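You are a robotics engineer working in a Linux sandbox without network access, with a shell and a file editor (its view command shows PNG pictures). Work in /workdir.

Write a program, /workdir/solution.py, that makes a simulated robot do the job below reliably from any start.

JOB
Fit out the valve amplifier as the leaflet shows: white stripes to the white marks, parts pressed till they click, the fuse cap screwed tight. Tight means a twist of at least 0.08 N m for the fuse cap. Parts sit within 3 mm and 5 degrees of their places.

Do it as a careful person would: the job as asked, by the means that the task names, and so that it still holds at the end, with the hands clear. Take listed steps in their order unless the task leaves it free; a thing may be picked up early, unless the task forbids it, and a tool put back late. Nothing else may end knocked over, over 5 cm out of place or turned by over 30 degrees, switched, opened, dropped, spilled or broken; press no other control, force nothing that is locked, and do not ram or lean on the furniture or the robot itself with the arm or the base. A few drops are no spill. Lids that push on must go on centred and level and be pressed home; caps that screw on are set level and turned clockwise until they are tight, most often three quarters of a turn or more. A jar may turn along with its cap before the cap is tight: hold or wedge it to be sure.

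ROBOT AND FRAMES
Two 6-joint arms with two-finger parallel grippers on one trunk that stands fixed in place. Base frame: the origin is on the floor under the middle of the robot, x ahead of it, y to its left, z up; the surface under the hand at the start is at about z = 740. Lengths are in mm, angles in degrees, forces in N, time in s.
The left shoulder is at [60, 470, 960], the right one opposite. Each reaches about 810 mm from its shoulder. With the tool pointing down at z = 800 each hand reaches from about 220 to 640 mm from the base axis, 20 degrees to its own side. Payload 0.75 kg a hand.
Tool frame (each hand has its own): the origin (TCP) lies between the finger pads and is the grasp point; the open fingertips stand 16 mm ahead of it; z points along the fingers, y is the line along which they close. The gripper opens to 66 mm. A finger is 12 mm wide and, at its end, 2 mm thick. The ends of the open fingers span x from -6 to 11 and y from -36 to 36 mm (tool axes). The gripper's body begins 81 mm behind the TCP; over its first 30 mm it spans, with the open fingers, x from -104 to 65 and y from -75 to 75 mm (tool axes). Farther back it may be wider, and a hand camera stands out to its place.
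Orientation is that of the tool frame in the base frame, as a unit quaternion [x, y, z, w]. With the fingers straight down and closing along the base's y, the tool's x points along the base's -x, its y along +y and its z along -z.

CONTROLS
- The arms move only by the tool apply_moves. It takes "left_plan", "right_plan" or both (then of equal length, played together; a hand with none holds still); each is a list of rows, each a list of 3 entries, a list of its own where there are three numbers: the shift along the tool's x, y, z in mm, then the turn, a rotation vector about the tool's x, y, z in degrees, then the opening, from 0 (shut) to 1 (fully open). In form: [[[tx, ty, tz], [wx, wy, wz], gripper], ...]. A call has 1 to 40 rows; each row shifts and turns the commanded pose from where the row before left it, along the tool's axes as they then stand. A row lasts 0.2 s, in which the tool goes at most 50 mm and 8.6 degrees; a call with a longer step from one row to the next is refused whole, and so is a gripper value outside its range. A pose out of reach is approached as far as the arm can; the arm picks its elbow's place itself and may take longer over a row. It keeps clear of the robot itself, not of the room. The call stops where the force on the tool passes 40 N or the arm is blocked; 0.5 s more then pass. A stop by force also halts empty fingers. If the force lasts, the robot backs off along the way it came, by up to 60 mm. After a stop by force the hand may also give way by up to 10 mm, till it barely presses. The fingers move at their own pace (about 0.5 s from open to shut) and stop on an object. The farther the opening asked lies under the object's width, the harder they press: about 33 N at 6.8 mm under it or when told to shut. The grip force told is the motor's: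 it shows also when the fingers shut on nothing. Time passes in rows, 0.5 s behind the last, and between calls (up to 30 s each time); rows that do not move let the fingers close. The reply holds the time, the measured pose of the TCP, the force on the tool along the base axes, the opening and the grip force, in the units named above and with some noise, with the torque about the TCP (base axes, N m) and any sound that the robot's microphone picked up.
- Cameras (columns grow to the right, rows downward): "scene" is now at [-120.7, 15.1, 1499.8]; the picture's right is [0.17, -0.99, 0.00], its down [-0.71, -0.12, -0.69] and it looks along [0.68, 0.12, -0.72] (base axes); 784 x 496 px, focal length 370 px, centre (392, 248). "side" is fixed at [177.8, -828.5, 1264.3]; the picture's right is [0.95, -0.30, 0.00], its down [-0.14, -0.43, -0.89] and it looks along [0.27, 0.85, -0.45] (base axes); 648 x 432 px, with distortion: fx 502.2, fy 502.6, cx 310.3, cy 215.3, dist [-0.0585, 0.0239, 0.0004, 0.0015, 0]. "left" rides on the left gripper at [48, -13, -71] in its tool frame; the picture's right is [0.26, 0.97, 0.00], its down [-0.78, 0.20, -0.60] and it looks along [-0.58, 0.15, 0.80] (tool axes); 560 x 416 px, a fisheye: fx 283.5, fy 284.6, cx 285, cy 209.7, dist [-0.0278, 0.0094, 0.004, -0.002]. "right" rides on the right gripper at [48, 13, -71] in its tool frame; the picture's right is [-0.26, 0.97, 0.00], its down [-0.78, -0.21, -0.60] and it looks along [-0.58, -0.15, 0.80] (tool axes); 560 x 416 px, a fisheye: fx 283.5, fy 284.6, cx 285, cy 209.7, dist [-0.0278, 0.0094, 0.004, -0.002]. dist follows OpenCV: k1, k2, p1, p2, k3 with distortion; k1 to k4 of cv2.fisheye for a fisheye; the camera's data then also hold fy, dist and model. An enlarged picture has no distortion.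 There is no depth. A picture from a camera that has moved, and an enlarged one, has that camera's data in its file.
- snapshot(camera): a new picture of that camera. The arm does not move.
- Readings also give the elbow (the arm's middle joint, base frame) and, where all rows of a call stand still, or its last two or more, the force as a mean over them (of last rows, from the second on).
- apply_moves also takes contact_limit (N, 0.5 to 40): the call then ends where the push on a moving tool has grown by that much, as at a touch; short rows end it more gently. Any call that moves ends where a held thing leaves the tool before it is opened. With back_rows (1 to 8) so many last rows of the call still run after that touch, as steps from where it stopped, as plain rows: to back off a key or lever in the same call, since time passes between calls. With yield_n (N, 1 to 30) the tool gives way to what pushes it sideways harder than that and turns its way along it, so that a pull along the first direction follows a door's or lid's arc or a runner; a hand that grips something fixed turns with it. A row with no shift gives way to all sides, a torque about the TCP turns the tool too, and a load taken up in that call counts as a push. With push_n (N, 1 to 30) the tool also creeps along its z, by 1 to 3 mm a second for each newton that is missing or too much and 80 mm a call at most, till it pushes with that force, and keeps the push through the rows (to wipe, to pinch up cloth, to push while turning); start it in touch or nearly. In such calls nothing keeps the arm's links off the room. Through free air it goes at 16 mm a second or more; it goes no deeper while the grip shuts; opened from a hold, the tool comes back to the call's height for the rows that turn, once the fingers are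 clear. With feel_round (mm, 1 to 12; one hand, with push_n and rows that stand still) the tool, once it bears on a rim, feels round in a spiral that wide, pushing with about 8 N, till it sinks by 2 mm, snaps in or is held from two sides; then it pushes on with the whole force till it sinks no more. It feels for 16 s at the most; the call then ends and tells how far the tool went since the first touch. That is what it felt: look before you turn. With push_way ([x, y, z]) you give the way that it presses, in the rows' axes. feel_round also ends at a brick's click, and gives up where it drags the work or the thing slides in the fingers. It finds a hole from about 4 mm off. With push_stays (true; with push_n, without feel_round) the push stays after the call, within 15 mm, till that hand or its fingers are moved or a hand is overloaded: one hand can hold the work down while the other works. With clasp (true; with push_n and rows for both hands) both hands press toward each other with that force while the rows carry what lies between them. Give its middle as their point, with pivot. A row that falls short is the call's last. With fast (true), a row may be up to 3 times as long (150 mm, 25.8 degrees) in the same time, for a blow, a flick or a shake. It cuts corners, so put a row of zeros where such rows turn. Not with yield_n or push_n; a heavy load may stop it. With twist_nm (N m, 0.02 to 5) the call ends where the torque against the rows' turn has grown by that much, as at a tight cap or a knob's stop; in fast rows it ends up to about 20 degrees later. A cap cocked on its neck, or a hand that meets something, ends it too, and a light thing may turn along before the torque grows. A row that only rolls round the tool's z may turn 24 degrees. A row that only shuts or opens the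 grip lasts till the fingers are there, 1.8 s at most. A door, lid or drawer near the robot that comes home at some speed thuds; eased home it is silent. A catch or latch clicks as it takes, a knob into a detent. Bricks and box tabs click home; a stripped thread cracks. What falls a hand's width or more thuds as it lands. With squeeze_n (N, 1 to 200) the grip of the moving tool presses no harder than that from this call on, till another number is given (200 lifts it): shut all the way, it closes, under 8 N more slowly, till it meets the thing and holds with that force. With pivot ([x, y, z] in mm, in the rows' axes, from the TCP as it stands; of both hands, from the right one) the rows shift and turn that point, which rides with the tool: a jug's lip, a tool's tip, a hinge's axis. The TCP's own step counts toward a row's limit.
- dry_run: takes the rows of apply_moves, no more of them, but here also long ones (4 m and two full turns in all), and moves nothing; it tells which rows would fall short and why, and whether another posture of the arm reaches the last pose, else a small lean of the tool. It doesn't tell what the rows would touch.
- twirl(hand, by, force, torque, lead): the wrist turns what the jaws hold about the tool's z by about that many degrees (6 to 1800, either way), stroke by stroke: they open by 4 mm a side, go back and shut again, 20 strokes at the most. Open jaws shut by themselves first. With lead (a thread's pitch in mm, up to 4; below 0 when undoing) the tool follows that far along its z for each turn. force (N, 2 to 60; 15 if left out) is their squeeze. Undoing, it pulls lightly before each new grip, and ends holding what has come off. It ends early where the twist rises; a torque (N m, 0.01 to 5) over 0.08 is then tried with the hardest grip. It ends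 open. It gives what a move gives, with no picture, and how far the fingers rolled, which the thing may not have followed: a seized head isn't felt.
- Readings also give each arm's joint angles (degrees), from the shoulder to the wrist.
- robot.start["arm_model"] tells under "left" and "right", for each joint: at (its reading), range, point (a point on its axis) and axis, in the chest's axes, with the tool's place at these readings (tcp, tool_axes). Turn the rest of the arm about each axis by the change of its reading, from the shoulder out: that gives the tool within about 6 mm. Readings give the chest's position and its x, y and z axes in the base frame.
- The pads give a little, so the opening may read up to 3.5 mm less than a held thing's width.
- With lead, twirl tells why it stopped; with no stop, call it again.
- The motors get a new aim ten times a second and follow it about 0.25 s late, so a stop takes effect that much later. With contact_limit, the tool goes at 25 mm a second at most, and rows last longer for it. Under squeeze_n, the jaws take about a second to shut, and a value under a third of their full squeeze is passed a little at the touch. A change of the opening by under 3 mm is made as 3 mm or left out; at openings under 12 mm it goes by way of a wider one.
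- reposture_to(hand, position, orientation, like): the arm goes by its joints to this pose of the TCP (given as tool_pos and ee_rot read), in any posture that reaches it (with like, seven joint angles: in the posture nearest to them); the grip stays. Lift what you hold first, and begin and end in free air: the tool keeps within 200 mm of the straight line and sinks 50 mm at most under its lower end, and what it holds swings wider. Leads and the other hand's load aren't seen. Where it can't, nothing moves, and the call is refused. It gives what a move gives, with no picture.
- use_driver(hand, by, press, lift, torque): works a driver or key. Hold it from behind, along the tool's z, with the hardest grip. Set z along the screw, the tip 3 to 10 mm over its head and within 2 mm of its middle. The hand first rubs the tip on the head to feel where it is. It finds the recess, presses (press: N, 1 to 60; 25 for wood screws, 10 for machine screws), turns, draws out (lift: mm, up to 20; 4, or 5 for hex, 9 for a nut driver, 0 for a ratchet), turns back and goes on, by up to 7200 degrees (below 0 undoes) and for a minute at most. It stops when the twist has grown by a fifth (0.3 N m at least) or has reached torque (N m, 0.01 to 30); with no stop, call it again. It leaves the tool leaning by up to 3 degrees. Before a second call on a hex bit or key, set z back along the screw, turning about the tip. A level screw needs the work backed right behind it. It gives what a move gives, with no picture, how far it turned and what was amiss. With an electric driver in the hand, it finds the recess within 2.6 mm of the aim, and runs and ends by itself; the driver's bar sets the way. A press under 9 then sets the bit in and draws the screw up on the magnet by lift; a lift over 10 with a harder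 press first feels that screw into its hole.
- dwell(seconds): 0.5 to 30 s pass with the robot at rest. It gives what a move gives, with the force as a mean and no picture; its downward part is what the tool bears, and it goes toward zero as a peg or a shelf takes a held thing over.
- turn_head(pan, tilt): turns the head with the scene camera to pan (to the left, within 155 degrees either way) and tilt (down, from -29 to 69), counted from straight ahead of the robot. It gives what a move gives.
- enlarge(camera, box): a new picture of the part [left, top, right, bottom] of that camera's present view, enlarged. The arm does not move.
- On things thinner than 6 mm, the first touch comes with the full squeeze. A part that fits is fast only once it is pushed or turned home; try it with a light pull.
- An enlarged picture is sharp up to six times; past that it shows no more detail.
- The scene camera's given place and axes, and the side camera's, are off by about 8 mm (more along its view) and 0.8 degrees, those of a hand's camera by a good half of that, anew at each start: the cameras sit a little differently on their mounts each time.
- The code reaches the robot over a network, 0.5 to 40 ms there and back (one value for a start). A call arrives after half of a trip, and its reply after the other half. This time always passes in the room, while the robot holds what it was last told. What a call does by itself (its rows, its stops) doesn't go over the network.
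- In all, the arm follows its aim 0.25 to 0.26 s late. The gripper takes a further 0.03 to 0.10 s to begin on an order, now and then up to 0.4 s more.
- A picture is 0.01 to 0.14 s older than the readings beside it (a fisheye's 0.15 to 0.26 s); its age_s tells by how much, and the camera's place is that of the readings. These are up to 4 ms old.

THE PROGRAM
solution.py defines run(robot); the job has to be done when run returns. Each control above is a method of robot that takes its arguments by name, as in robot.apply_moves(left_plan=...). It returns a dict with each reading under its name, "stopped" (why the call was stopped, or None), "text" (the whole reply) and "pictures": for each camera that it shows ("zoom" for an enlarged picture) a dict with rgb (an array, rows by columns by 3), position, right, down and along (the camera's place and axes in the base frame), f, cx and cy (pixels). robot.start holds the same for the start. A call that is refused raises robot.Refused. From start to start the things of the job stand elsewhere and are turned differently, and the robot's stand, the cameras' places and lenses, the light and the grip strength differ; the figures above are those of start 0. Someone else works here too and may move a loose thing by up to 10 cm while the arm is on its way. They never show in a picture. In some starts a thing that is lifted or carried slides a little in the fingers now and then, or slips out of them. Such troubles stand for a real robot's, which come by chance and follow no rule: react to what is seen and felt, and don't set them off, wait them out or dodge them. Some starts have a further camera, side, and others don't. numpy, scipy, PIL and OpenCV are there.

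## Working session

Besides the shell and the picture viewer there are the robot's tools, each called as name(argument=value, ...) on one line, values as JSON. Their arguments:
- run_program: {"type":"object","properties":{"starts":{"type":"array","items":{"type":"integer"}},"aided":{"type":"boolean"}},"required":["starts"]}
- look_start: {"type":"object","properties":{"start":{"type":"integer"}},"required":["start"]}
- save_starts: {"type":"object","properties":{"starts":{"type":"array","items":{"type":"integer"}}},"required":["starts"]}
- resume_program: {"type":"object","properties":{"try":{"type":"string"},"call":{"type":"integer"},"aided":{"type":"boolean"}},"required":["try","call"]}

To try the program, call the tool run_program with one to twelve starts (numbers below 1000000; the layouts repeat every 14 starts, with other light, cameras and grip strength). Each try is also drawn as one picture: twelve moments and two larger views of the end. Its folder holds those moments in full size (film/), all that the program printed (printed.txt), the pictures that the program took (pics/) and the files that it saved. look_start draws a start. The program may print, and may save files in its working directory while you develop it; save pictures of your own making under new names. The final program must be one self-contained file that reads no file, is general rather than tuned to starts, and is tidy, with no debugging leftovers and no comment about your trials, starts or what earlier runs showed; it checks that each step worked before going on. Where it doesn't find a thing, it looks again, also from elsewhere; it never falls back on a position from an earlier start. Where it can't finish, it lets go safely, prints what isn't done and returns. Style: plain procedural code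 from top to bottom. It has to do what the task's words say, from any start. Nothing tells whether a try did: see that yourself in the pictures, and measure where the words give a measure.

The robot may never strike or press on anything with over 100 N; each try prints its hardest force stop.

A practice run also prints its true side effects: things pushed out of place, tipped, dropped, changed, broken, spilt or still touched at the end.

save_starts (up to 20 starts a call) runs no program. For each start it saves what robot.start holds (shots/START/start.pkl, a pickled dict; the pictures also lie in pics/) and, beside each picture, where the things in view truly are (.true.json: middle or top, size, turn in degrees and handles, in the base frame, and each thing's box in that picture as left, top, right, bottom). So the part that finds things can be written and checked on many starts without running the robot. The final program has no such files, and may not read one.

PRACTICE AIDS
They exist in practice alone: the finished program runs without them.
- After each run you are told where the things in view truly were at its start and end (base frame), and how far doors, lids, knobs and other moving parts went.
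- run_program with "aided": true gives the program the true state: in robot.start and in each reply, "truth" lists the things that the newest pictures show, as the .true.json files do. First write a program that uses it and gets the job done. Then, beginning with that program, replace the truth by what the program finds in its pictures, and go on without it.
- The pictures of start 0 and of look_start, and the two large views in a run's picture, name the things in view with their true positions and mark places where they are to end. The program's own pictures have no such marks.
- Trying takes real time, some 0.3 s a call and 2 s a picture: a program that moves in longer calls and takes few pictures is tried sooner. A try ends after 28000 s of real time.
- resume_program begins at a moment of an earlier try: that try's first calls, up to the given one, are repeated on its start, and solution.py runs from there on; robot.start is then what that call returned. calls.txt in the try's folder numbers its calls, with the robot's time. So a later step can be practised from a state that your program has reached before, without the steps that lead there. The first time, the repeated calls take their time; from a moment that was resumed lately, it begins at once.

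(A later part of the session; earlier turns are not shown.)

```bash
cd /workdir; cat src/60_plan.py src/65_start.py src/70_slide.py
```

```text
# ---------------------------------------------------------------------------------------------
# Choosing grasps. A grasp is the tool's pose in a part's frame, with the pads on the part's axis
# at some height, tilted from "straight down the axis" about the line along which they close.
# ---------------------------------------------------------------------------------------------
# For each kind: the height of the grasp that fits it, those that leave room for that grasp, and others.
GRIPS = {LARGE: (62, (36, 30, 11), (44, 53, 62)), BROWN: (57, (32, 27, 11), (41, 50, 60)),
         SMALL: (45, (18, 13, 8), (25, 33, 42)), CAPACITOR: (47, (20, 13), (28, 37, 46)),
         SCREEN: (62, (38, 33, 43), (22, 54)), GREY_KNOB: (12.5, (5,), ()), BLACK_KNOB: (12.5, (5,), ()),
         CAP: (15, (7,), ()), FUSE: (31, (10, 5), (16,)), COVER: (40, (), ())}
SPINS = {COVER: (0, 180), **{kind: range(0, 360, 30) for kind in (CAPACITOR, SCREEN, CAP, FUSE)}}


def width_at(kind, height):
    return 2 * np.interp(height, *np.array(kind.profile).T[::-1])


def grasps(heights, tilts, turns, depths=(8,)):
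    """Rows of height, tilt, turn and depth (of the part's axis along the tool's z), and their poses."""
    poses = (np.array([shift(z=h) for h in heights])[:, None, None, None]
             @ np.array([rz(turn) for turn in turns])[:, None]
             @ np.array([ry(tilt) @ DOWN for tilt in tilts])[:, None, None]
             @ np.array([shift(-PAD[0], 0, -depth) for depth in depths]))
    return np.array(list(itertools.product(heights, tilts, turns, depths)), float), poses.reshape(-1, 4, 4)


def pose_costs(hand, poses, width, ways):
    """The cost of working at each of the tool's poses, which it comes to and leaves by the ways (shifts)."""
    q = posture(hand, poses)
    cost = strain(q)
    for way in ways:
        far = posture(hand, way(poses), 2)
        cost[~(np.abs(far - q).max(-1) < 60)] = np.inf
    able = np.isfinite(cost)
    if able.any():
        cost[able] += crowding(clearance(carry(poses[able], hand_points(hand, width))))
    return cost


def best_pose(hand, poses, extra, width, ways):
    """The index and the cost of the cheapest of the poses, each of which costs so much extra."""
    least = extra + strain(posture(hand, poses))
    order, best = np.argsort(least)[:(least < 40).sum()], (0, np.inf)
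    for first in range(0, len(order), 400):
        batch = order[first:first + 400]
        if least[batch[0]] >= best[1]:
            break
        cost = extra[batch] + pose_costs(hand, poses[batch], width, ways)
        best = min(best, (batch[cost.argmin()], cost.min()), key=lambda pair: pair[1])
    return best


def lifted(height):
    return lambda poses: shift(z=height) @ poses


def backed(distance):
    return lambda poses: poses @ shift(z=-distance)


def seat_costs(hand, job, holds):
    """The cost of fitting a job's part with each of the grasps; some reach should be left for corrections."""
    seat, tilt = world.chassis @ job.pose, atan2(holds[:, 2, 0], -holds[:, 2, 2])
    over, farther = lifted(job.rims[0] + 25), shift(*12 * unit((seat[:3, 3] - SHOULDER[hand]) * [1, 1, 0]))
    cost = pose_costs(hand, seat @ holds, width_at(job.kind, GRIPS[job.kind][0]) + 7, [over])
    cost += np.minimum(strain(posture(hand, farther @ over(seat @ holds))), 6)
    return cost + (tilt / 18) ** 2 + np.maximum(tilt, 0) / 10 + np.where(np.abs(tilt) > 56, np.inf, 0)


def seat_grasps(hand, job):
    """The grasps with which a hand can fit a job's part, and their costs, cheapest first."""
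    _, holds = grasps([GRIPS[job.kind][0]], range(-48, 49, 6), (90, 270) if job.kind is COVER else range(0, 360, 15))
    cost = seat_costs(hand, job, holds)
    order = np.argsort(cost)[:(cost < 18).sum()]
    return holds[order], cost[order]


def spun(kind, holds):
    """For each grasp, all that are as good as it on a part that looks the same when turned."""
    return np.array([rz(spin) for spin in SPINS.get(kind, [0])]) @ holds[:, None]


def cheapest(options):
    return min((option for option in options if option.cost < 40), key=lambda option: option.cost, default=None)


def pick_options(hand, part, holds, extra, width, aside=0, **more):
    """The best of the grasps (which cost so much extra and lie so far aside) with the fingers opened more and less."""
    poses, options = part.pose @ holds, []
    extra = extra + np.nan_to_num(np.abs(posture(hand, poses) - joints(hand)).max(-1)) / 250
    for room in (12, 7) if len(holds) else ():
        opening = min(width + room, OPENING)
        tight = np.interp(room / 2 - np.abs(aside), (-2.5, 0.5, 3.5, 6), (7, 2.5, 0.7, 0))
        i, cost = best_pose(hand, poses, extra + tight, opening, [backed(25), lifted(30)])
        options.append(Record(hand=hand, part=part, hold=holds[i], cost=cost, opening=opening, width=width, **more))
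    return options


def leaning(kind, holds, cost):
    """The grasps, and for the cover, which tips into line as the fingers shut, those that lean sideways."""
    leans = np.array([0, -6, 6, -12, 12] if kind is COVER else [0])
    tips = np.array([shift(*PAD) @ rx(lean) @ shift(*-PAD) for lean in leans])
    return (holds[:, None] @ tips).reshape(-1, 4, 4), (cost[:, None] + np.abs(leans) / 3).ravel()


def picks_to_fit(hand, part, seats):
    """Picks of a standing part with the grasps (and their costs) by which the hand can fit it."""
    holds, cost = spun(part.kind, seats[0][:80]), seats[1][:80]
    holds, cost = leaning(part.kind, holds.reshape(-1, 4, 4), np.repeat(cost, holds.shape[1]))
    return pick_options(hand, part, holds, cost, width_at(part.kind, GRIPS[part.kind][0]), fits=True)


def upright(part):
    """Whether a part is one to take from above, as it is to be fitted."""
    return part.kind not in LONG and part.stance == "standing"


def picks_to_move(hand, part):
    """Picks of any part that is only to be set down elsewhere."""
    if not upright(part):
        return picks_across(hand, part, 0)
    height = GRIPS[part.kind][0]
    rows, holds = grasps([height], range(-48, 49, 6), (90, 270) if part.kind is COVER else range(0, 360, 15))
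    holds, cost = leaning(part.kind, holds, ((rows[:, 1] + 24) / 18) ** 2)
    return pick_options(hand, part, holds, cost, width_at(part.kind, height), fits=False)


def picks_across(hand, part, again=7):
    """Picks of a part across its body or by its foot; again: the cost of one that leaves no room at its top."""
    up, lying = heading(part.pose[2, :3]), part.stance == "lying"
    tilts = [s * tilt for tilt in (range(140, 181, 10) if part.stance == "inverted" else range(40, 141, 10)) for s in (-1, 1)]
    turns = [up + side + flip for side in range(-51, 52, 3) for flip in (0, 180)] if lying else range(0, 360, 20)
    asides = np.array([0, -3, 3, -6, 6] if lying else [0])
    nudges = np.array([rz(up) @ shift(y=aside) @ rz(-up) for aside in asides])
    _, low, high = GRIPS[part.kind]
    options = []
    for rank, height in enumerate(low + high):
        rows, holds = grasps([height], tilts, turns, (13, 14.5) if part.kind is FUSE else (6, 10, 13))
        poses = part.pose @ holds
        tilt, slope = np.abs(rows[:, 1]), 90 - acos(np.abs(poses[:, 2, 1]))
        passable = (height in low) & (tilt > 75) & ((tilt < 105) | (part.kind is not SCREEN))
        extra = (((tilt - 95) / 35) ** 2 + (slope / 22) ** 2 + np.interp(rows[:, 3], (6, 10, 13), (0, 0.4, 2))
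                 + again * ~passable + 0.3 * rank)
        able = (poses[:, 2, 2] < -0.3) & np.isfinite(strain(posture(hand, poses, 0)))
        options += pick_options(hand, part, (nudges[:, None] @ holds[able]).reshape(-1, 4, 4),
                                np.tile(extra[able], len(asides)), width_at(part.kind, height),
                                np.repeat(asides, able.sum()), fits=False)
    return options


def best_pick(parts, choose, *left_out):
    """The cheapest way to pick up one of the parts; choose(hand, part) tells the ways there are."""
    options = []
    for part in parts:
        map_room(part, *left_out)
        options += [option for hand in HANDS for option in choose(hand, part)]
    map_room()
    return cheapest(options)


def best_push(hand, part, way):
    """The pose from which shut fingertips best push a lying part sideways by a shift, and its cost."""
    middle, radius = middle_of(part.kind, part.pose), width_at(part.kind, part.kind.height / 2) / 2
    rows = np.array(list(itertools.product((0, 15, 30), range(0, 60, 10), range(0, 360, 30), (-20, 0, 20))))
    poses = np.array([aimed(hand, middle - (radius * cos(rise) + 3) * unit(way) + radius * sin(rise) * Z, *lean)
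                      for rise, *lean in rows]) @ shift(*-TIP)
    map_room(part)
    later = pose_costs(hand, shift(*way) @ poses, 0, [lifted(30)])
    later += 3 * crowding(clearance(carry(shift(*way + 3 * Z) @ part.pose, part.kind.points)[None]))
    map_room()
    i, cost = best_pose(hand, poses, later / 2 + rows[:, 0] / 30, 0, [lifted(25), backed(25)])
    return poses[i], cost


def free_rests(kind, stance, keep_off):
    """Poses in which a part can rest on the table or a mat with room round it."""
    low, high = bench()
    places = np.array([shift(x, y, floor_under((x, y, 0)) - MAT) for x in range(290, 640, 25)
                       for y in np.arange(low + 50, high - 50, 25)])
    rests = (places[:, None] @ np.array([resting(kind, stance, 0, 0, yaw) for yaw in range(0, 360, 30)])).reshape(-1, 4, 4)
    ground = carry(rests, kind.points[::2])
    ground[..., 2] = np.repeat(places[:, 2, 3], 12)[:, None] + MAT + 10
    free = clearance(ground) >= 20
    for solid in keep_off:
        free[free] = gap(ground[free], [solid]) > 15
    return rests[free]


def best_rest(hand, stance, job, keep_off):
    """Where the hand had best set its load down: if for a job, where a hand can pick it up and fit it."""
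    load = arms[hand].load
    rests = free_rests(load.kind, stance, keep_off)
    extra = norm(rests[:, :2, 3] - tool(hand)[:2, 3], axis=1) / 200
    if stance == "lying":
        on_table = rests[:, 2, 3] < TABLE + load.kind.radius + 1
        extra += 4 * on_table + np.maximum(norm(rests[:, :2, 3] - SHOULDER[hand][:2], axis=1) - 500, 0) / 30
        slants = np.array([0, 20, 35, 50])        # held by its top, it is let down foot first
        tips = [shift(load.kind.radius, 0, -load.kind.pins / 2) @ ry(-slant) @ shift(-load.kind.radius, 0, load.kind.pins / 2)
                @ rz(spin - heading(load.pose[2, :3])) for slant in slants for spin in (0, 180)]
        rests, extra = (rests[:, None] @ tips).reshape(-1, 4, 4), (extra[:, None] + np.repeat(slants, 2) / 5).ravel()
    elif job and stance == "standing":
        later = np.full(len(rests), np.inf)
        for taker in HANDS:
            holds, costs = seat_grasps(taker, job)
            spare = grasps(GRIPS[job.kind][:1], range(-48, 1, 6), [90])[1]      # to move it once more
            holds, costs = np.vstack([holds, spare]), np.r_[costs, np.full(len(spare), costs.min(initial=50) + 12)]
            for i in np.unique(holds[:, 2, 0].round(2), return_index=True)[1]:
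                cost = pose_costs(taker, rests @ holds[i], min(load.width + 12, OPENING), [backed(25), lifted(30)])
                later = np.minimum(later, cost + costs[i])
        extra += np.minimum(later, 25)
    i, cost = best_pose(hand, rests @ inv(load.pose), extra, min(load.width + 12, OPENING), [lifted(30)])
    if cost > 40:
        raise Trouble(f"there is no place for the {load.kind.name}")
    return rests[i]


ORIENTATIONS = np.array([frame((0, 0, 0), R) for R in Rotation.random(1500, random_state=1).as_matrix()])


def hands_apart(giver, relative, way_in, opening):
    """The least gap between the hands while one comes to a pose in the other's frame and the other backs off."""
    width = arms[giver].width
    taker = hand_points(OTHER[giver], opening)
    coming = np.array([shift(*way_in * d) @ relative for d in (0, 20, 45)])
    staying = np.array([shift(z=d) @ relative for d in (0, 20, 45)])
    return min(gap(carry(coming, taker), hand_solids(giver, np.eye(4), width)).min(),
               gap(carry(staying, taker), hand_solids(giver, np.eye(4), width + 12)).min())


def meeting(giver, relative, way_in, target):
    """The best pose of the giver's tool for a handover after which the other arm goes to a posture."""
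    taker, load = OTHER[giver], arms[giver].load
    middle = middle_of(load.kind, load.pose)
    places = np.array([shift(x, y, z) for x in (330, 420) for y in (-60, 40, 140) for z in (1010, 1090)])
    poses = (places[:, None] @ ORIENTATIONS @ shift(*-middle)).reshape(-1, 4, 4)
    poses = poses[np.isfinite(strain(posture(giver, poses)))]
    cost, close, apart = 0, {}, {}
    for hand, here, off, near in ((giver, poses, poses @ shift(z=-60), joints(giver)),
                                  (taker, poses @ relative, poses @ shift(*way_in * 55) @ relative, target)):
        q, far = close[hand], apart[hand] = posture(hand, here), posture(hand, off)
        cost = cost + strain(q) + strain(far) + np.nan_to_num((np.abs(q - near) + 3 * np.abs(q - far)).max(-1)) / 120
    for i in np.argsort(cost)[:min(25, (cost < 12).sum())]:
        points = {hand: arm_points(hand, close[hand][i], OPENING, arms[hand].load) for hand in HANDS}
        solids = {hand: arm_solids(hand, close[hand][i], OPENING) + placed(poses[i], solids_of(load)) for hand in HANDS}
        if all(clearance(points[hand][None] - 25 * Z)[0] >= 20 and points[hand][:, 0].min() > 60
               and gap(points[hand], forearm_solids(OTHER[hand], close[OTHER[hand]][i])) > 30
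               and way_is_free(hand, [apart[hand][i], HOME[hand]], OPENING, None, solids[OTHER[hand]]) for hand in HANDS):
            return poses[i], cost[i]
    return None, np.inf


def plan_handover(giver, job):
    """The best way to pass the held part into a grasp with which the other hand can fit it."""
    taker, load = OTHER[giver], arms[giver].load
    width = width_at(job.kind, GRIPS[job.kind][0])
    opening, way_in, options, tried = min(width + 14, OPENING), load.pose[:3, 2], [], []
    for hold, seat_cost in zip(*seat_grasps(taker, job)):
        if options and (len(options) > 7 or seat_cost > cheapest(options).cost - 1):
            break
        if any(np.allclose(hold, variant) for variant in tried):
            continue
        variants = spun(job.kind, hold[None])[0]
        rooms = np.array([hands_apart(giver, load.pose @ variant, way_in, opening) for variant in variants])
        tried += list(variants)
        for i in np.argsort(-rooms)[:min(3, (rooms > 1.5).sum())]:
            pose, cost = meeting(giver, load.pose @ variants[i], way_in, posture(taker, world.chassis @ job.pose @ hold))
            if pose is not None:
                options.append(Record(pose=pose, hold=variants[i], opening=opening, width=width,
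                                      cost=seat_cost + cost + crowding(rooms[i])))
    return cheapest(options)


# ---------------------------------------------------------------------------------------------
# Getting the lie of the land
# ---------------------------------------------------------------------------------------------
FOOTPRINT = np.array([(x, y, 0) for x in (-152, 152) for y in (-100, 100)], float)


def begin(robot):
    state.robot, state.heard, state.lenses = robot, "", robot.start["pictures"]
    world.fitted, world.loose, world.refuted, world.trays = [], [], [], []
    for hand in HANDS:
        arms[hand] = Record(offsets=np.zeros(7), mount=MOUNT[hand], trim=np.zeros((2, 6)), opening=OPENING, load=None)
    note(robot.start)
    for hand in HANDS:
        reset_aim(hand)
    follow({hand: paced(hand, [joints(hand), HOME[hand]]) for hand in HANDS})
    note(robot.turn_head(pan=2, tilt=47))
    state.head = told_pose(robot.snapshot(camera="scene")["pictures"]["scene"])


def way_to_go(T, goal):
    return norm(carry(goal, FOOTPRINT) - carry(T, FOOTPRINT), axis=1).max()


def chassis_view(camera, T, points=FOOTPRINT * 1.15):
    view = look(camera, carry(T, points))
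    view.covers += placed(T, bodies(world.fitted))
    return view


def find_chassis():
    """Find the chassis anywhere on the table with the scene camera."""
    view = look("scene", np.array([(x, y, DECK) for x in (230, 760) for y in (-170, 280)]))
    r, g, b = view.rgb.transpose(2, 0, 1)
    red = ((r > 1.7 * g) & (r > 1.7 * b) & (r > 60) & (g < 1.35 * b + 8)).astype(np.uint8)
    red = cv2.morphologyEx(cv2.morphologyEx(red, cv2.MORPH_OPEN, disc(1)), cv2.MORPH_CLOSE, disc(4))
    guesses = [shift(15) @ T for patch in patches(red)[:1] for T in squared(on_level(view, patch, DECK))]
    if not guesses:
        raise Trouble("the chassis is not in view")
    view, found = look("scene", ball(guesses[0][:3, 3], 210)[[0, 1, 3, 4]]), []
    for T in guesses:
        view.covers = view.robot + placed(T, bodies(world.fitted))
        found.append(fit([view], chassis_outline, T, freedom(T, (10, 10, 0), (0, 0, 2)), 4, 2))
    best = max(found, key=lambda f: f.support)
    if best.score < 0.3:
        raise Trouble("the chassis is not in view")
    world.chassis = best.pose
    return view


def check_chassis():
    """Look where the chassis is now; tell by how much it has moved."""
    before = world.chassis
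    found = fit([chassis_view("scene", before)], chassis_outline, before, freedom(before, (6, 6, 0), (0, 0, 2)), 4)
    world.chassis = found.pose
    if found.score < 0.4:
        park(*HANDS)
        find_chassis()
    return way_to_go(before, world.chassis)


def aimed(hand, point, tilt, roll, side):
    """The tool's pose at a point, leaning away from the shoulder."""
    return shift(*point) @ rz(heading(point - SHOULDER[hand])) @ ry(-tilt) @ rx(side) @ DOWN @ rz(roll)


def calibrate():
    """Find the joints' offsets and the cameras' places and colour casts from pictures of the fingers and the chassis."""
    state.gains, greys = dict.fromkeys(("scene", *HANDS), 1), {}
    first = camera_sighting(find_chassis(), chassis_outline, world.chassis, 8, 0.7, 4)
    state.first_chassis, state.sightings, state.calibration = world.chassis, [], np.zeros(29)
    for hand in HANDS:
        for opening in (30, OPENING):
            edges = finger_edges(grip(hand, opening))
            view = look(hand, carry(tool(hand), [(10, -48, 16), (10, 48, 16), (-20, 0, -20), (22, 0, 16)]))
            view.covers = []
            state.sightings.append((hand, None, camera_sighting(view, lambda eye: edges, tool(hand), 4.5, 0.4, 8)))
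            solve_calibration()
        for tilt, roll, side, far in ((25, 0, 0, 170), (25, 130, 0, 190), (50, 20, 25, 190), (15, -130, 0, 190),
                                      (40, -30, -30, 150)):
            T = aimed(hand, world.chassis[:3, 3] - [30, SIDE[hand] * 30, 0], tilt, roll, side) @ shift(-25, 0, -far)
            inward = unit(SHOULDER[hand] - T[:3, 3]) * [1, 1, 0]
            postures = posture(hand, np.array([shift(*inward * d) @ T for d in range(0, 300, 10)]))
            for q in postures[postures[:, 4] > 10][:1]:
                follow({hand: paced(hand, [joints(hand), q])}, 2)
                view = chassis_view(hand, world.chassis)
                seen = camera_sighting(view, chassis_outline, world.chassis, 8, 2.5, 6)
                if seen.score > 0.45:
                    state.sightings.append((hand, arms[hand].motors, seen))
                    greys.setdefault(hand, []).append(table_colour(view, view.camera @ inv(seen.camera)))
                misfits = solve_calibration()
        follow({hand: paced(hand, [joints(hand), HOME[hand]])})
    view = chassis_view("scene", world.chassis)
    seen = camera_sighting(view, chassis_outline, world.chassis, 8, 0.7, 4)
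    if seen.score < 0.4 or way_to_go(inv(first.camera), inv(seen.camera)) > 5 or len(misfits) < 11:
        raise Trouble("the chassis did not stay in view")
    state.head, greys["scene"] = world.chassis @ seen.camera, [table_colour(view, view.camera @ inv(seen.camera))]
    state.gains = {camera: TABLE_GREY / np.median(colours_seen, 0) for camera, colours_seen in greys.items()}


def wanted_kinds():
    kinds = [job.kind for job in JOBS if job not in world.fitted]
    for arm in arms.values():
        if arm.load:
            kinds.remove(arm.load.kind)
    return kinds


def survey():
    """Look the whole table over for the trays, the leaflet and the parts that are still to be fitted."""
    park(*HANDS)
    tiles = (look("scene", np.array([(x, y, LYING) for x in xs for y in ys]))
             for xs in ((240, 540), (510, 830)) for ys in ((200, 570), (-130, 240), (-470, -90)))
    plan = plan_view(tiles, (220, -520), (860, 620))
    find_trays(plan)
    find_leaflet(plan)
    world.loose = [part for part in find_parts(plan, wanted_kinds(), world.loose)
                   if is_clear(part) or part.kind is not FUSE or part.stance == "standing"]
    map_room()


def look_down(hand, spot, radius, height):
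    """A view from the hand's camera, as steeply from above as it gets, of a patch of the table, or None."""
    eyes = np.array([aimed(hand, spot, tilt, roll, 0) @ shift(-25, 0, -height)
                     for tilt in range(0, 60, 10) for roll in (0, 180)])
    eyes = np.array([along(C[:3, 3], spot - C[:3, 3], C[:3, 0]) for C in eyes @ arms[hand].mount])
    postures = posture(hand, eyes @ inv(arms[hand].mount))
    cost = strain(postures) + (eyes[:, 2, 2] + 1) * 10 + np.nan_to_num(np.abs(postures - joints(hand)).max(1)) / 200
    if not np.isfinite(cost.min()):
        return None
    park(OTHER[hand])
    travel(hand, postures[cost.argmin()], 2)
    return look(hand, ball(spot, radius)[[0, 1, 3, 4]])


def search(kind):
    """Look for a part that the scene camera does not show with the hands' cameras, patch by patch."""
    side, found = 1 if kind.pins or kind is SCREEN else -1, []
    spots = [(x, side * y, LYING) for y in (230, 430, 0, -230, -430) for x in (620, 380)]
    for spot in np.array([world.chassis[:3, 3], *spots]):
        view = look_down("left" if spot[1] > 0 else "right", spot, 170, 250)
        if view:
            found += find_parts(plan_view([view], spot[:2] - 175, spot[:2] + 175, world.loose), [kind])
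        if any(map(is_clear, found)):
            break
    if not found:
        world.refuted = []
        raise Trouble(f"the {kind.name} is not to be seen")
    world.loose.append(max(found, key=lambda part: part.score))
    map_room()


# ---------------------------------------------------------------------------------------------
# Drawing the chassis up to where the hands can work on it from above
# ---------------------------------------------------------------------------------------------
HANDLES = ([((x, y), max(height - 4.5, 11.5), 2 * radius, range(0, 360, 15)) for x, y, radius, height, _ in SOCKETS]
           + [(TRANSFORMER, 26, 50, (90, 270)), (FUSE_HOLDER, 14, 18, range(0, 360, 15))])   # place, height, width, turns


def chassis_goal():
    """Square to the table's front edge, between the trays, with the fuse holder right under a hand."""
    yaw = heading(world.chassis[:3, 0])
    yaw += np.clip(90 * round(yaw / 90) - yaw, -15, 15)
    corners = carry(rz(yaw), FOOTPRINT)
    left, right = (carry(T, TRAY_SOLIDS[0].points)[:, 1] for T in world.trays)
    low, high = right.max() + 16 - corners[:, 1].min(), left.min() - 16 - corners[:, 1].max()
    places = [shift(242 - corners[:, 0].min(), y, DECK) @ rz(yaw)
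              for y in np.linspace(min(low, (low + high) / 2), max(high, (low + high) / 2), 30)]
    reach = lambda T: min(norm(carry(T, (*FUSE_HOLDER, 0))[:2] - SHOULDER[hand][:2]) for hand in HANDS)
    return min(places, key=lambda T: abs(T[1, 3] - 25) + 5 * max(reach(T) - 583, 0))


def handle_options(hand, goal):
    """For each of the chassis' stout features, a hand's best grasps for sliding it to the goal."""
    pull, options = unit(goal[:3, 3] - world.chassis[:3, 3]), []
    for place, height, width, turns in HANDLES:
        rows, holds = grasps([height], range(-56, 57, 8), turns)
        holds = shift(*place) @ holds
        poses = world.chassis @ holds
        cost = (pose_costs(hand, poses, width + 12, [backed(40), lambda T: between(world.chassis, goal, 0.5) @ holds])
                + strain(posture(hand, goal @ holds)) + (rows[:, 1] / 45) ** 2 + 2 * (1 - (poses[:, :3, 1] @ pull) ** 2))
        options += [Record(hold=holds[i], cost=cost[i], width=width, point=carry(poses[i], PAD))
                    for i in np.argsort(cost)[:12:2] if cost[i] < 20]
    return options


def choose_handles(goal):
    """Two grasps, well apart, that share the pull about evenly."""
    pull, pairs = unit(goal[:3, 3] - world.chassis[:3, 3]), []
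    for a, b in itertools.product(*(handle_options(hand, goal) for hand in HANDS)):
        span = b.point - a.point
        if norm(span) > 110:
            couple = np.cross((a.point + b.point) / 2 - world.chassis[:3, 3], pull)[2] / norm(span)
            pairs.append((a.cost + b.cost + 8 * abs(couple) + 400 / norm(span), a, b))
    for _, *pair in sorted(pairs, key=lambda entry: entry[0])[:150]:
        left, right = (posture(hand, world.chassis @ handle.hold) for hand, handle in zip(HANDS, pair))
        if gap(arm_points("left", left, OPENING), arm_solids("right", right, OPENING)) > 30:
            return dict(zip(HANDS, pair))
    return None


def drag(goal):
    """With both hands on the chassis, pull it along by as much force as it turns out to take."""
    start = world.chassis
    holds = {hand: shift(z=-3) @ inv(start) @ tool(hand) for hand in HANDS}
    widths = {hand: arms[hand].width for hand in HANDS}
    first = here = np.array([carry(tool(hand), PAD) for hand in HANDS])
    pulls = np.array([4 * unit(goal[:3, 3] - start[:3, 3])] * 2)
    for _ in range(35):
        left = way_to_go(world.chassis, goal)
        if left < 8 or any(abs(arms[hand].width - widths[hand]) > 4 for hand in HANDS):
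            break
        want, plans = between(world.chassis, goal, min(1, 22 / left)), {}
        for hand, pull in zip(HANDS, pulls):
            path = line(hand, world.chassis @ holds[hand], want @ holds[hand], 8)
            plans[hand] = rows_along(hand, path, [jacobian(hand, q, PAD)[:, :3] @ pull for q in path])
        play(plans, 0)
        wanted = carry(want @ inv(world.chassis), here)
        here = np.array([carry(tool(hand), PAD) for hand in HANDS])
        pulls += 0.11 * (wanted - here) * [1, 1, 0]
        pulls *= np.minimum(1, 7 / norm(pulls, axis=1))[:, None]
        turn = rz(heading(here[1] - here[0]) - heading(first[1] - first[0]))
        world.chassis = shift(*here.mean(0)[:2]) @ turn @ shift(*-first.mean(0)[:2]) @ start
    play({hand: rows_along(hand, line(hand, tool(hand), world.chassis @ holds[hand], 8)) for hand in HANDS})


def slide_chassis(goal):
    for _ in range(5):
        if way_to_go(world.chassis, goal) < 22:
            return
        map_room()
        stops = (between(world.chassis, goal, share) for share in (1, 0.6, 0.3))
        stop, handles = next(((T, h) for T in stops for h in [choose_handles(T)] if h), (None, None))
        if not handles:
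            raise Trouble("there is no hold on the chassis")
        for hand, handle in handles.items():
            arms[hand].opening = handle.width + 12
            travel(hand, posture(hand, world.chassis @ handle.hold @ shift(z=-40)))
            straight(hand, world.chassis @ handle.hold, 8)
            settle_at(hand, world.chassis @ handle.hold, PAD, 1.5)
        for hand in HANDS:
            grip(hand, 0)
        if all(arms[hand].width > handle.width - 6 for hand, handle in handles.items()):
            drag(stop)
        for hand, handle in handles.items():
            grip(hand, handle.width + 14)
        map_room()
        for hand in HANDS:
            withdraw(hand)
        park(*HANDS)
        check_chassis()
```

```bash
cd /workdir; cat src/75_pick.py
```

```text
# ---------------------------------------------------------------------------------------------
# Picking parts up, looking them over, passing them on and setting them down
# ---------------------------------------------------------------------------------------------
TURNS = np.arange(0, 360, 0.5)
CLEAR = 0.18
OTHER_WAY = {"lying": "lying", "standing": "inverted", "inverted": "standing"}


def part_view(camera, kind, T, border):
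    return look(camera, ball(middle_of(kind, T), np.hypot(kind.radius, kind.height / 2) + border))


def stripe_signs(view, kind, T):
    """For each turn of a valve at T about its axis, how clearly the view shows its stripe there, or NaN where it
    doesn't show that side. The stripe is an even, pale bar; a gleam on the base fades towards its edges."""
    out, side = (np.column_stack([sin(TURNS + a), -cos(TURNS + a), 0 * TURNS]) for a in (0, 90))
    (radius, _), (_, neck), *_ = kind.profile
    middles = np.array([(radius + 0.3) * out + z * Z for z in np.linspace(0.2, 0.8, 9) * neck])
    facing = (unit((carry(inv(T), view.camera[:3, 3]) - middles[4]) * [1, 1, 0]) * out).sum(1) > 0.5
    points = carry(T, middles + np.linspace(-3.1, 3.1, 7)[:, None, None, None] * side)
    light = np.log(sample(view.rgb, project(view, points)).min(-1) + 15)
    fading = np.ptp(light[2:5], axis=0) + np.maximum(light[[1, 5]] - light[[0, 6]], 0).mean(0)
    steps = light[2:5].min(0) - light[[1, 5]].mean(0) - fading
    covered = hidden(points[::3].reshape(-1, 3), view.camera[:3, 3], view.covers, 0.5).reshape(3, 9, -1).any(0)
    clarity = np.sort(np.where(covered | ~inside(view, project(view, points[3])), -9, steps), 0)[-3]
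    return np.where(facing & (clarity > -9), np.maximum(clarity, 0), np.nan)


def pin_signs(view, kind, T):
    """For each turn of a valve at T about its axis, how clearly the view shows the gleam of its pins there."""
    holes, step = (SMALL_PINS, 0.3) if kind is SMALL else (LARGE_PINS, 0.345)
    pins = np.array([(x, y, -z * kind.pins) for x, y in holes for z in (0.2, 0.35, 0.5, 0.65)])
    across = np.outer(np.arange(-6, 7) * step, unit(np.cross(Z, carry(inv(T), view.camera[:3, 3]))))
    points = carry(np.array([rz(turn) for turn in TURNS]), pins)[:, :, None] + across
    light = np.log(sample(view.rgb, project(view, carry(T, points))).mean(-1) + 15)
    ridge = light[..., 4:9] - np.maximum(light[..., :5], light[..., 8:])
    return np.clip(ridge.reshape(len(TURNS), 4, 4, 5).mean(2), -0.3, 0.6).mean(1).max(1)


def stripe_turn(signs):
    """The turn at which some views show the stripe, and in how many of them; if in none, where they saw least."""
    seen, signs = np.isfinite(signs), np.nan_to_num(signs)
    near = maximum_filter1d(signs, 21, mode="wrap")
    if near.max() < CLEAR:
        return TURNS[gaussian_filter1d(seen.any(0) + 0.01 * seen.sum(0), 20, mode="wrap").argmin()], 0
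    best = np.argmax((near * (near >= CLEAR)).sum(0) + 0.01 * signs.sum(0))
    weights = np.maximum(signs - 0.5 * near, 0).sum(0)[(np.arange(-20, 21) + best) % len(TURNS)]
    return TURNS[best] + np.linspace(-10, 10, 41) @ weights / weights.sum(), (near[:, best] >= CLEAR).sum()


def fuse_in_stand(view, T):
    """The fuse as it fits the view in its stand near T, which shows better than the fuse does."""
    _, _, outer, inner, height = FUSE_STAND[0]
    edges = stand_edges(0, 0, outer, inner, height, 1.5)
    T = fit([view], lambda eye: edges, T, freedom(T, (6, 6, 1.5), (0, 0, 0)), 5).pose
    view.covers += placed(T, [drum(inner, 0, height - 2)])
    fuse = matched(view, FUSE, "standing", T, 0, 0.4, 0.3)
    fuse.score += 0.45 * (fuse.edges > 0.25)
    return fuse


def close_matches(view, part):
    """The part as it fits a close view about where it was: as it lay, the other way round and, if a knob, turned."""
    kind, T = part.kind, part.pose
    if kind is FUSE and part.stance == "standing" and near_stand(FUSE, T):
        return [fuse_in_stand(view, shift(*T[:2, 3], MAT))]
    rise, found = 7 if on_deck(kind, T) else 3, []
    for stance, T in ((part.stance, T), (OTHER_WAY[part.stance], flipped(kind, T))):
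        if stance in sum(STANCES[kind], []):
            found.append(matched(view, kind, stance, T, 5, 6, rise))
            turns = range(10, 360, 10) if kind in KNOBS and stance == "standing" else ()
            found += [matched(view, kind, stance, pose @ rz(turn), 0, 1, 1) for pose in [found[-1].pose] for turn in turns]
    return found


def cap_is_reversed(view, T):
    """Whether the end of the cap that the view shows belies the pose T: its foot is hollow, its top evenly lit."""
    eye = carry(inv(T), view.camera[:3, 3])
    end = CAP.height * (eye[2] > CAP.height / 2)
    rim, middle = (np.log(sample(view.rgb, project(view, carry(T, ring_points(r, end, 24))))[:, :2].mean(-1) + 10)
                   for r in (11.2, 7.5))
    hollow = np.percentile(np.abs(rim - middle), 60) > 0.12 + 0.25 * abs(unit(eye - end * Z)[2])
    return hollow == (end > 0)


def look_closely(hand, part):
    """Measure a loose part's pose with the hand's camera. If it doesn't show clearly where it was, look round
    there, then also from higher up. Tell whether it was in place."""
    kind, middle = part.kind, middle_of(part.kind, part.pose)
    others = [other for other in world.loose if other is not part]
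    close = part_view(hand, kind, part.pose, 30)
    close.covers += chassis_solids() + bodies(others)
    found = close_matches(close, part)
    for higher in (False, True):
        if any(map(is_clear, found)):
            break
        view = look_down(hand, middle, 160, 240) if higher else look(hand, ball(middle, 120))
        plan = view and plan_view([view], middle[:2] - 160, middle[:2] + 160, others)
        for other in likeliest(candidates(plan, kind, sum(STANCES[kind], []), 6), [kind], others) if plan else ():
            other.score *= 0.85
            found.append(other)
    best = max(found, key=lambda guess: guess.edges * guess.score)
    if best.score < 0.25:
        world.loose.remove(part)
        world.refuted.append(part)
        raise Trouble(f"the {kind.name} is not where it was")
    swing = angle(best.pose[:3, 2], part.pose[:3, 2])
    in_place = norm(middle_of(kind, best.pose) - middle) < 12 and min(swing, 180 - swing) < 20
    part.stance, part.pose = best.stance, best.pose
    if kind is CAP and in_place and cap_is_reversed(close, part.pose):
        part.stance, part.pose = OTHER_WAY[part.stance], flipped(kind, part.pose)
    return in_place


def load_seen(hand, views):
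    """The load's pose in the hand as some views show it, and the score of that. A knob may have turned in the hand."""
    load, T = arms[hand].load, tool(hand)
    twists = freedom(T @ shift(*PAD), (3, 0.5, 3), (0.8, 5, 0.8))
    found = fit(views, load.kind.outline, T @ load.pose, twists, 4)
    if load.kind in KNOBS and found.support > 16:
        twists = np.vstack([twists, freedom(found.pose, (0, 0, 0), (0, 0, 4))])
        turns = {turn: fit(views, load.kind.outline, found.pose @ rz(turn), twists, 0) for turn in range(-72, 73, 6)}
        found = turns[max(turns, key=lambda turn: turns[turn].support * turns[turn].score * (1 - abs(turn) / 400))]
    return inv(T) @ found.pose, found.score


def differs(kind, A, B, slide, swing):
    return norm(middle_of(kind, A) - middle_of(kind, B)) > slide or angle(A[:3, 2], B[:3, 2]) > swing


def lies_as_it_did(hand):
    """Measure the load anew with its hand's camera; tell whether that shows it much as before."""
    check_hold(hand)
    load = arms[hand].load
    view = part_view(hand, load.kind, tool(hand) @ load.pose, 12)
    pose, score = load_seen(hand, [view])
    same = score > load.score - 0.15 and not differs(load.kind, pose, load.pose, 6, 8)
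    load.pose, load.score, load.view = pose if score > 0.25 else load.pose, score, view
    return same


def between_pads(kind, pose):
    """A part's pose in the hand, brought into line with the pads."""
    middle = pose[:3, 3] + pose[:3, 2] * ((PAD - pose[:3, 3]) @ pose[:3, 2])
    if kind is COVER:
        square = np.cross(pose[:3, 0], Y * np.sign(pose[1, 0]))
    else:
        square = np.cross(pose[:3, 2], pose[:3, 2] * [1, 0, 1])
    return shift(*middle * [1, 0, 1]) @ turned(np.degrees(square)) @ shift(*-middle) @ pose


def close_on(hand, kind, T, width):
    """Shut the fingers on the part at T; it is then the hand's load."""
    if not max(width - 6, 1) < grip(hand, 0) < width + 2.5:
        return False
    pose = between_pads(kind, inv(tool(hand)) @ T)
    arms[hand].load = Record(kind=kind, pose=pose, width=arms[hand].width, tries=0, score=0)
    return True


def approach(hand, T):
    """A posture from which the hand's camera sees the place of a grasp at T."""
    for back, up in ((65, 0), (45, 25), (25, 40), (40, 0), (25, 0)):
        q = posture(hand, shift(z=up) @ T @ shift(z=-back), 2)
        if np.abs(q - posture(hand, T, 0)).max() < 60:
            return q
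    raise Trouble("a place is out of reach")


def pick_up(parts, choose):
    """Pick up the part that is easiest to get; choose(hand, part) tells the ways of doing so."""
    option = best_pick(parts, choose)
    if not option:
        world.refuted += parts
        raise Trouble(f"there is no grasp on the {parts[0].kind.name}")
    hand, part = option.hand, option.part
    park(OTHER[hand])
    for _ in range(4):
        arms[hand].opening = OPENING
        travel(hand, approach(hand, part.pose @ option.hold), 2)
        in_place = look_closely(hand, part)
        option = best_pick([part], lambda taker, _: choose(hand, part) if taker == hand else [])
        if not option:
            raise Trouble(f"there is no grasp on the {part.kind.name}")
        goal = part.pose @ option.hold
        step = inv(tool(hand)) @ goal
        if in_place and np.abs(posture(hand, goal) - joints(hand)).max() < 45 and norm(turn_of(step)) < 25 and norm(step[:3, 3]) < 95:
            break
    else:
        travel(hand, approach(hand, goal))
    arms[hand].opening = option.opening
    straight(hand, goal @ shift(z=-24))
    straight(hand, goal, 5)
    settle_at(hand, goal, PAD, 1, 3)
    world.loose.remove(part)
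    map_room()
    held = close_on(hand, part.kind, part.pose, option.width)
    if not held or part.kind is FUSE:
        world.refuted.append(part)
    if not held:
        grip(hand, option.opening)
        straight(hand, goal @ shift(z=-24))
        raise Trouble(f"the grasp on the {part.kind.name} missed")
    straight(hand, shift(z=30) @ goal, 6)
    check_hold(hand)
    return option


def check_hold(hand):
    if arms[hand].width < arms[hand].load.width - 6 or arms[hand].width < 1:
        name, arms[hand].load = arms[hand].load.kind.name, None
        raise Trouble(f"the {name} slipped out of the hand")


def show(hand, point, facing):
    """Hold a point of the load up with a direction of it (both in the tool's frame) towards the scene camera;
    tell the view and the load's pose in it, if the arm can do that."""
    eye, arm = state.head[:3, 3], arms[hand]
    places = [(x, -SIDE[hand] * y, z) for x in (260, 360) for y in (90, 220) for z in (1000, 1100)]
    poses = np.array([along(place, eye - place, Z) @ rz(spin) for place in np.array(places) for spin in range(0, 360, 15)])
    poses = poses @ inv(along(point, facing, np.roll(facing, 1) + 0.1))
    q = posture(hand, poses)
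    cost = strain(q) + np.nan_to_num(np.abs(q - joints(hand)).max(1)) / 40 + norm(poses[:, :3, 3] - eye, axis=1) / 150
    other = arm_solids(OTHER[hand], joints(OTHER[hand]), OPENING)
    for i in np.argsort(cost)[:min(40, np.isfinite(cost).sum())]:
        points = arm_points(hand, q[i], arm.width, arm.load)
        if (clearance(points[None])[0] >= 20 and gap(points, other) > 40 and points[:-len(FOREARM_POINTS), 0].min() > 80
                and not hidden(ball(carry(poses[i], point), 20), eye, forearm_solids(hand, q[i]) + other).any()):
            travel(hand, q[i], 2)
            T = tool(hand) @ arm.load.pose
            view = part_view("scene", arm.load.kind, T, 18)
            found = fit([view], arm.load.kind.outline, T, freedom(frame(carry(T, Z * 20)), (3, 3, 3), (1.5, 1.5, 1.5)), 4)
            return Record(view=view, pose=found.pose, score=found.score)
    return None


def show_side(hand, side):
    load = arms[hand].load
    return show(hand, carry(load.pose, 10 * Z), load.pose[:3, :3] @ (sin(side), -cos(side), -0.2))


def find_stripe(hand, sides, needed, shown=(), signs=()):
    """Show the scene camera sides of the held valve till so many views show its stripe; if none does, go by its pins."""
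    load, sides, shown = arms[hand].load, list(sides), list(shown)
    signs = [np.full(len(TURNS), np.nan), *signs, *(stripe_signs(s.view, load.kind, s.pose) for s in shown)]
    turn, views = stripe_turn(signs)
    while sides and views < needed:
        side = min(sides, key=lambda side: abs(wrap(side - turn)))
        sides.remove(side)
        new = (not views or abs(wrap(side - turn)) < 70) and show_side(hand, side)
        if new:
            shown.append(new)
            signs.append(stripe_signs(new.view, load.kind, new.pose))
            turn, views = stripe_turn(signs)
    if not views and shown:
        turn = TURNS[sum(pin_signs(s.view, load.kind, s.pose) for s in shown).argmax()]
    load.pose = load.pose @ rz(turn)


def find_load(hand):
    """Find the load anew with the scene camera: it may have swung between the pads or lie the other way round."""
    load, pad = arms[hand].load, tool(hand) @ shift(*PAD)
    view = look("scene", ball(pad[:3, 3], load.kind.height))
    guesses = [pad @ ry(swing) @ shift(*-PAD) @ load.pose for swing in range(0, 360, 12)]
    found = [fit([view], load.kind.outline, T, freedom(pad, (6, 3, 6), (1.5, 5, 1.5)), 3)
             for T in guesses + [tool(hand) @ flipped(load.kind, load.pose)]]
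    best = max(found, key=lambda f: f.support * (1 - 0.25 / max(f.score, 0.01)))
    load.pose = between_pads(load.kind, inv(tool(hand)) @ best.pose)


def end_is_closed(view, T):
    """Whether the upper end of the screen at T is evenly lit, as the inside of a tube is not."""
    points = carry(T, np.vstack([ring_points(r, SCREEN.height, 24) for r in (3, 6, 9, 12, 14)]))
    light = np.log(sample(view.rgb, project(view, points)).mean(-1) + 10)
    return np.ptp(np.percentile(light, (5, 95))) < 0.3


def find_closed_end(hand, ahead):
    """Show the scene camera either end of the held screen, from the side that is ahead of the fingers."""
    load = arms[hand].load
    for slant in (0.7, 0.7, 0.3, 0.3):
        shown = show(hand, carry(load.pose, Z * SCREEN.height), unit(load.pose[:3, 2] + slant * ahead))
        if not shown or not end_is_closed(shown.view, shown.pose):
            load.pose = flipped(SCREEN, load.pose)
        if shown:
            return
    raise Trouble("the screen can't be shown to the camera")


def look_over(hand):
    """Find out just how a long part lies in the hand that picked it up."""
    load = arms[hand].load
    for _ in range(2):
        lies_as_it_did(hand)
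        signs = [stripe_signs(load.view, load.kind, tool(hand) @ load.pose)] if load.kind.pins else []
        ahead = unit(Z - load.pose[:3, 2] * load.pose[2, 2])
        sides = list(heading(ahead @ load.pose[:3, :3]) + np.array([45, 135, 0, 180, 90]))
        shown = None
        while sides and not shown:
            shown = show_side(hand, sides.pop(0))
        if not shown or shown.score > 0.47:
            break
        find_load(hand)
    if load.kind.pins:
        find_stripe(hand, sides, 1, [shown] * bool(shown), signs)
    if load.kind is SCREEN:
        find_closed_end(hand, ahead)


def hand_over(giver, plan):
    """Pass the load, which is at the meeting place, to the other hand."""
    taker, load = OTHER[giver], arms[giver].load
    T = tool(giver) @ load.pose
    arms[taker].opening = plan.opening
    travel(taker, posture(taker, T @ shift(z=55) @ plan.hold, 0), 2)
    check_hold(giver)
    T = tool(giver) @ load.pose
    found = fit([part_view(taker, load.kind, T, 15)], load.kind.outline, T,
                freedom(T @ shift(z=load.kind.height / 2), (3, 3, 2), (1.5, 1.5, 0)), 4)
    T = found.pose if found.score > 0.25 else T
    straight(taker, T @ plan.hold, 6)
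    settle_at(taker, T @ plan.hold, PAD, 1, 3)
    try:
        taken = close_on(taker, load.kind, T, plan.width)
    except Trouble:         # the call ends where the taker's fingers pull the part out of the giver's
        taken = close_on(taker, load.kind, T, plan.width)
    if not taken:
        grip(taker, plan.opening)
        straight(taker, T @ shift(z=55) @ plan.hold)
        raise Trouble(f"the {load.kind.name} was not taken over")
    arms[giver].load = None
    grip(giver, load.width + 14)
    straight(giver, tool(giver) @ shift(z=-60), 12, 0)
    park(giver)


def pass_on(giver, job):
    """Pass the load into a grasp with which the other hand can fit it; tell whether there was a way."""
    for _ in range(3):
        if job.kind in LONG:
            look_over(giver)
        plan = plan_handover(giver, job)
        if not plan:
            return False
        travel(giver, posture(giver, plan.pose), 2)
        if lies_as_it_did(giver):
            break
    hand_over(giver, plan)
    return True


def set_down(hand, job=None, keep_off=()):
    """Set the load down clear of some solids, and if for a job, where it is easy to take for that."""
    load = arms[hand].load
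    tilt = angle(load.pose[:3, 2], -Z)
    stance = "lying" if load.kind in LONG + [FUSE] or 60 < tilt < 135 else "standing" if tilt < 90 else "inverted"
    rest = best_rest(hand, stance, job, keep_off)
    goal = rest @ inv(load.pose)
    travel(hand, posture(hand, shift(z=25) @ goal, 0))
    straight(hand, shift(z=3) @ goal, 6)
    straight(hand, shift(z=-1.2) @ goal, 2)
    arms[hand].load = None
    world.loose.append(Record(kind=load.kind, stance=stance, pose=rest, edges=0, score=1))
    grip(hand, load.width + 13)
    withdraw(hand)
    map_room()
    if stance == "lying" and rest[2, 2] > 0.1:
        survey()


def roll_aside(part, way):
    """Push a lying part sideways with shut fingertips."""
    hand = min(HANDS, key=lambda hand: best_push(hand, part, way)[1])
    park(OTHER[hand])
    arms[hand].opening = OPENING
    travel(hand, approach(hand, best_push(hand, part, way)[0]), 2)
    in_place = look_closely(hand, part)
    start, cost = best_push(hand, part, way)
    if in_place and cost < 30:
        grip(hand, 0, 8)
        travel(hand, posture(hand, shift(z=25) @ start, 0))
        straight(hand, start, 5)
        settle_at(hand, start, TIP, 1, 3)
        straight(hand, shift(*way + 3 * unit(way)) @ start, 1.5)
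        withdraw(hand)
        survey()


def make_room(parts, choose):
    """If it is hard to pick up any of the parts, move a neighbour away, or roll one of them clear."""
    option = best_pick(parts, choose)
    cost = option.cost if option else 45
    distance = lambda other: min(norm(other.pose[:3, 3] - part.pose[:3, 3]) for part in parts)
    for other in sorted(world.loose, key=distance) if cost > 12 else ():
        if other.kind not in (FUSE, parts[0].kind) and distance(other) < 220:
            freed = best_pick(parts, choose, other)
            if freed and freed.cost < cost - 5 and best_pick([other], picks_to_move):
                hand = pick_up([other], picks_to_move).hand
                return set_down(hand, keep_off=[drum(170, TABLE, DECK, freed.part.pose[:2, 3])])
    for part, distance in itertools.product(parts, (12, -12, 24, -24)) if cost > 20 else ():
        way = distance * unit(np.cross(Z, part.pose[:3, 2]))
        rolled = Record(**{**vars(part), "pose": shift(*way) @ part.pose})
        freed = part.stance == "lying" and best_pick([rolled], choose, part)
        if freed and freed.cost < cost - 6 and min(best_push(hand, part, way)[1] for hand in HANDS) < 20:
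            return roll_aside(part, way)
```

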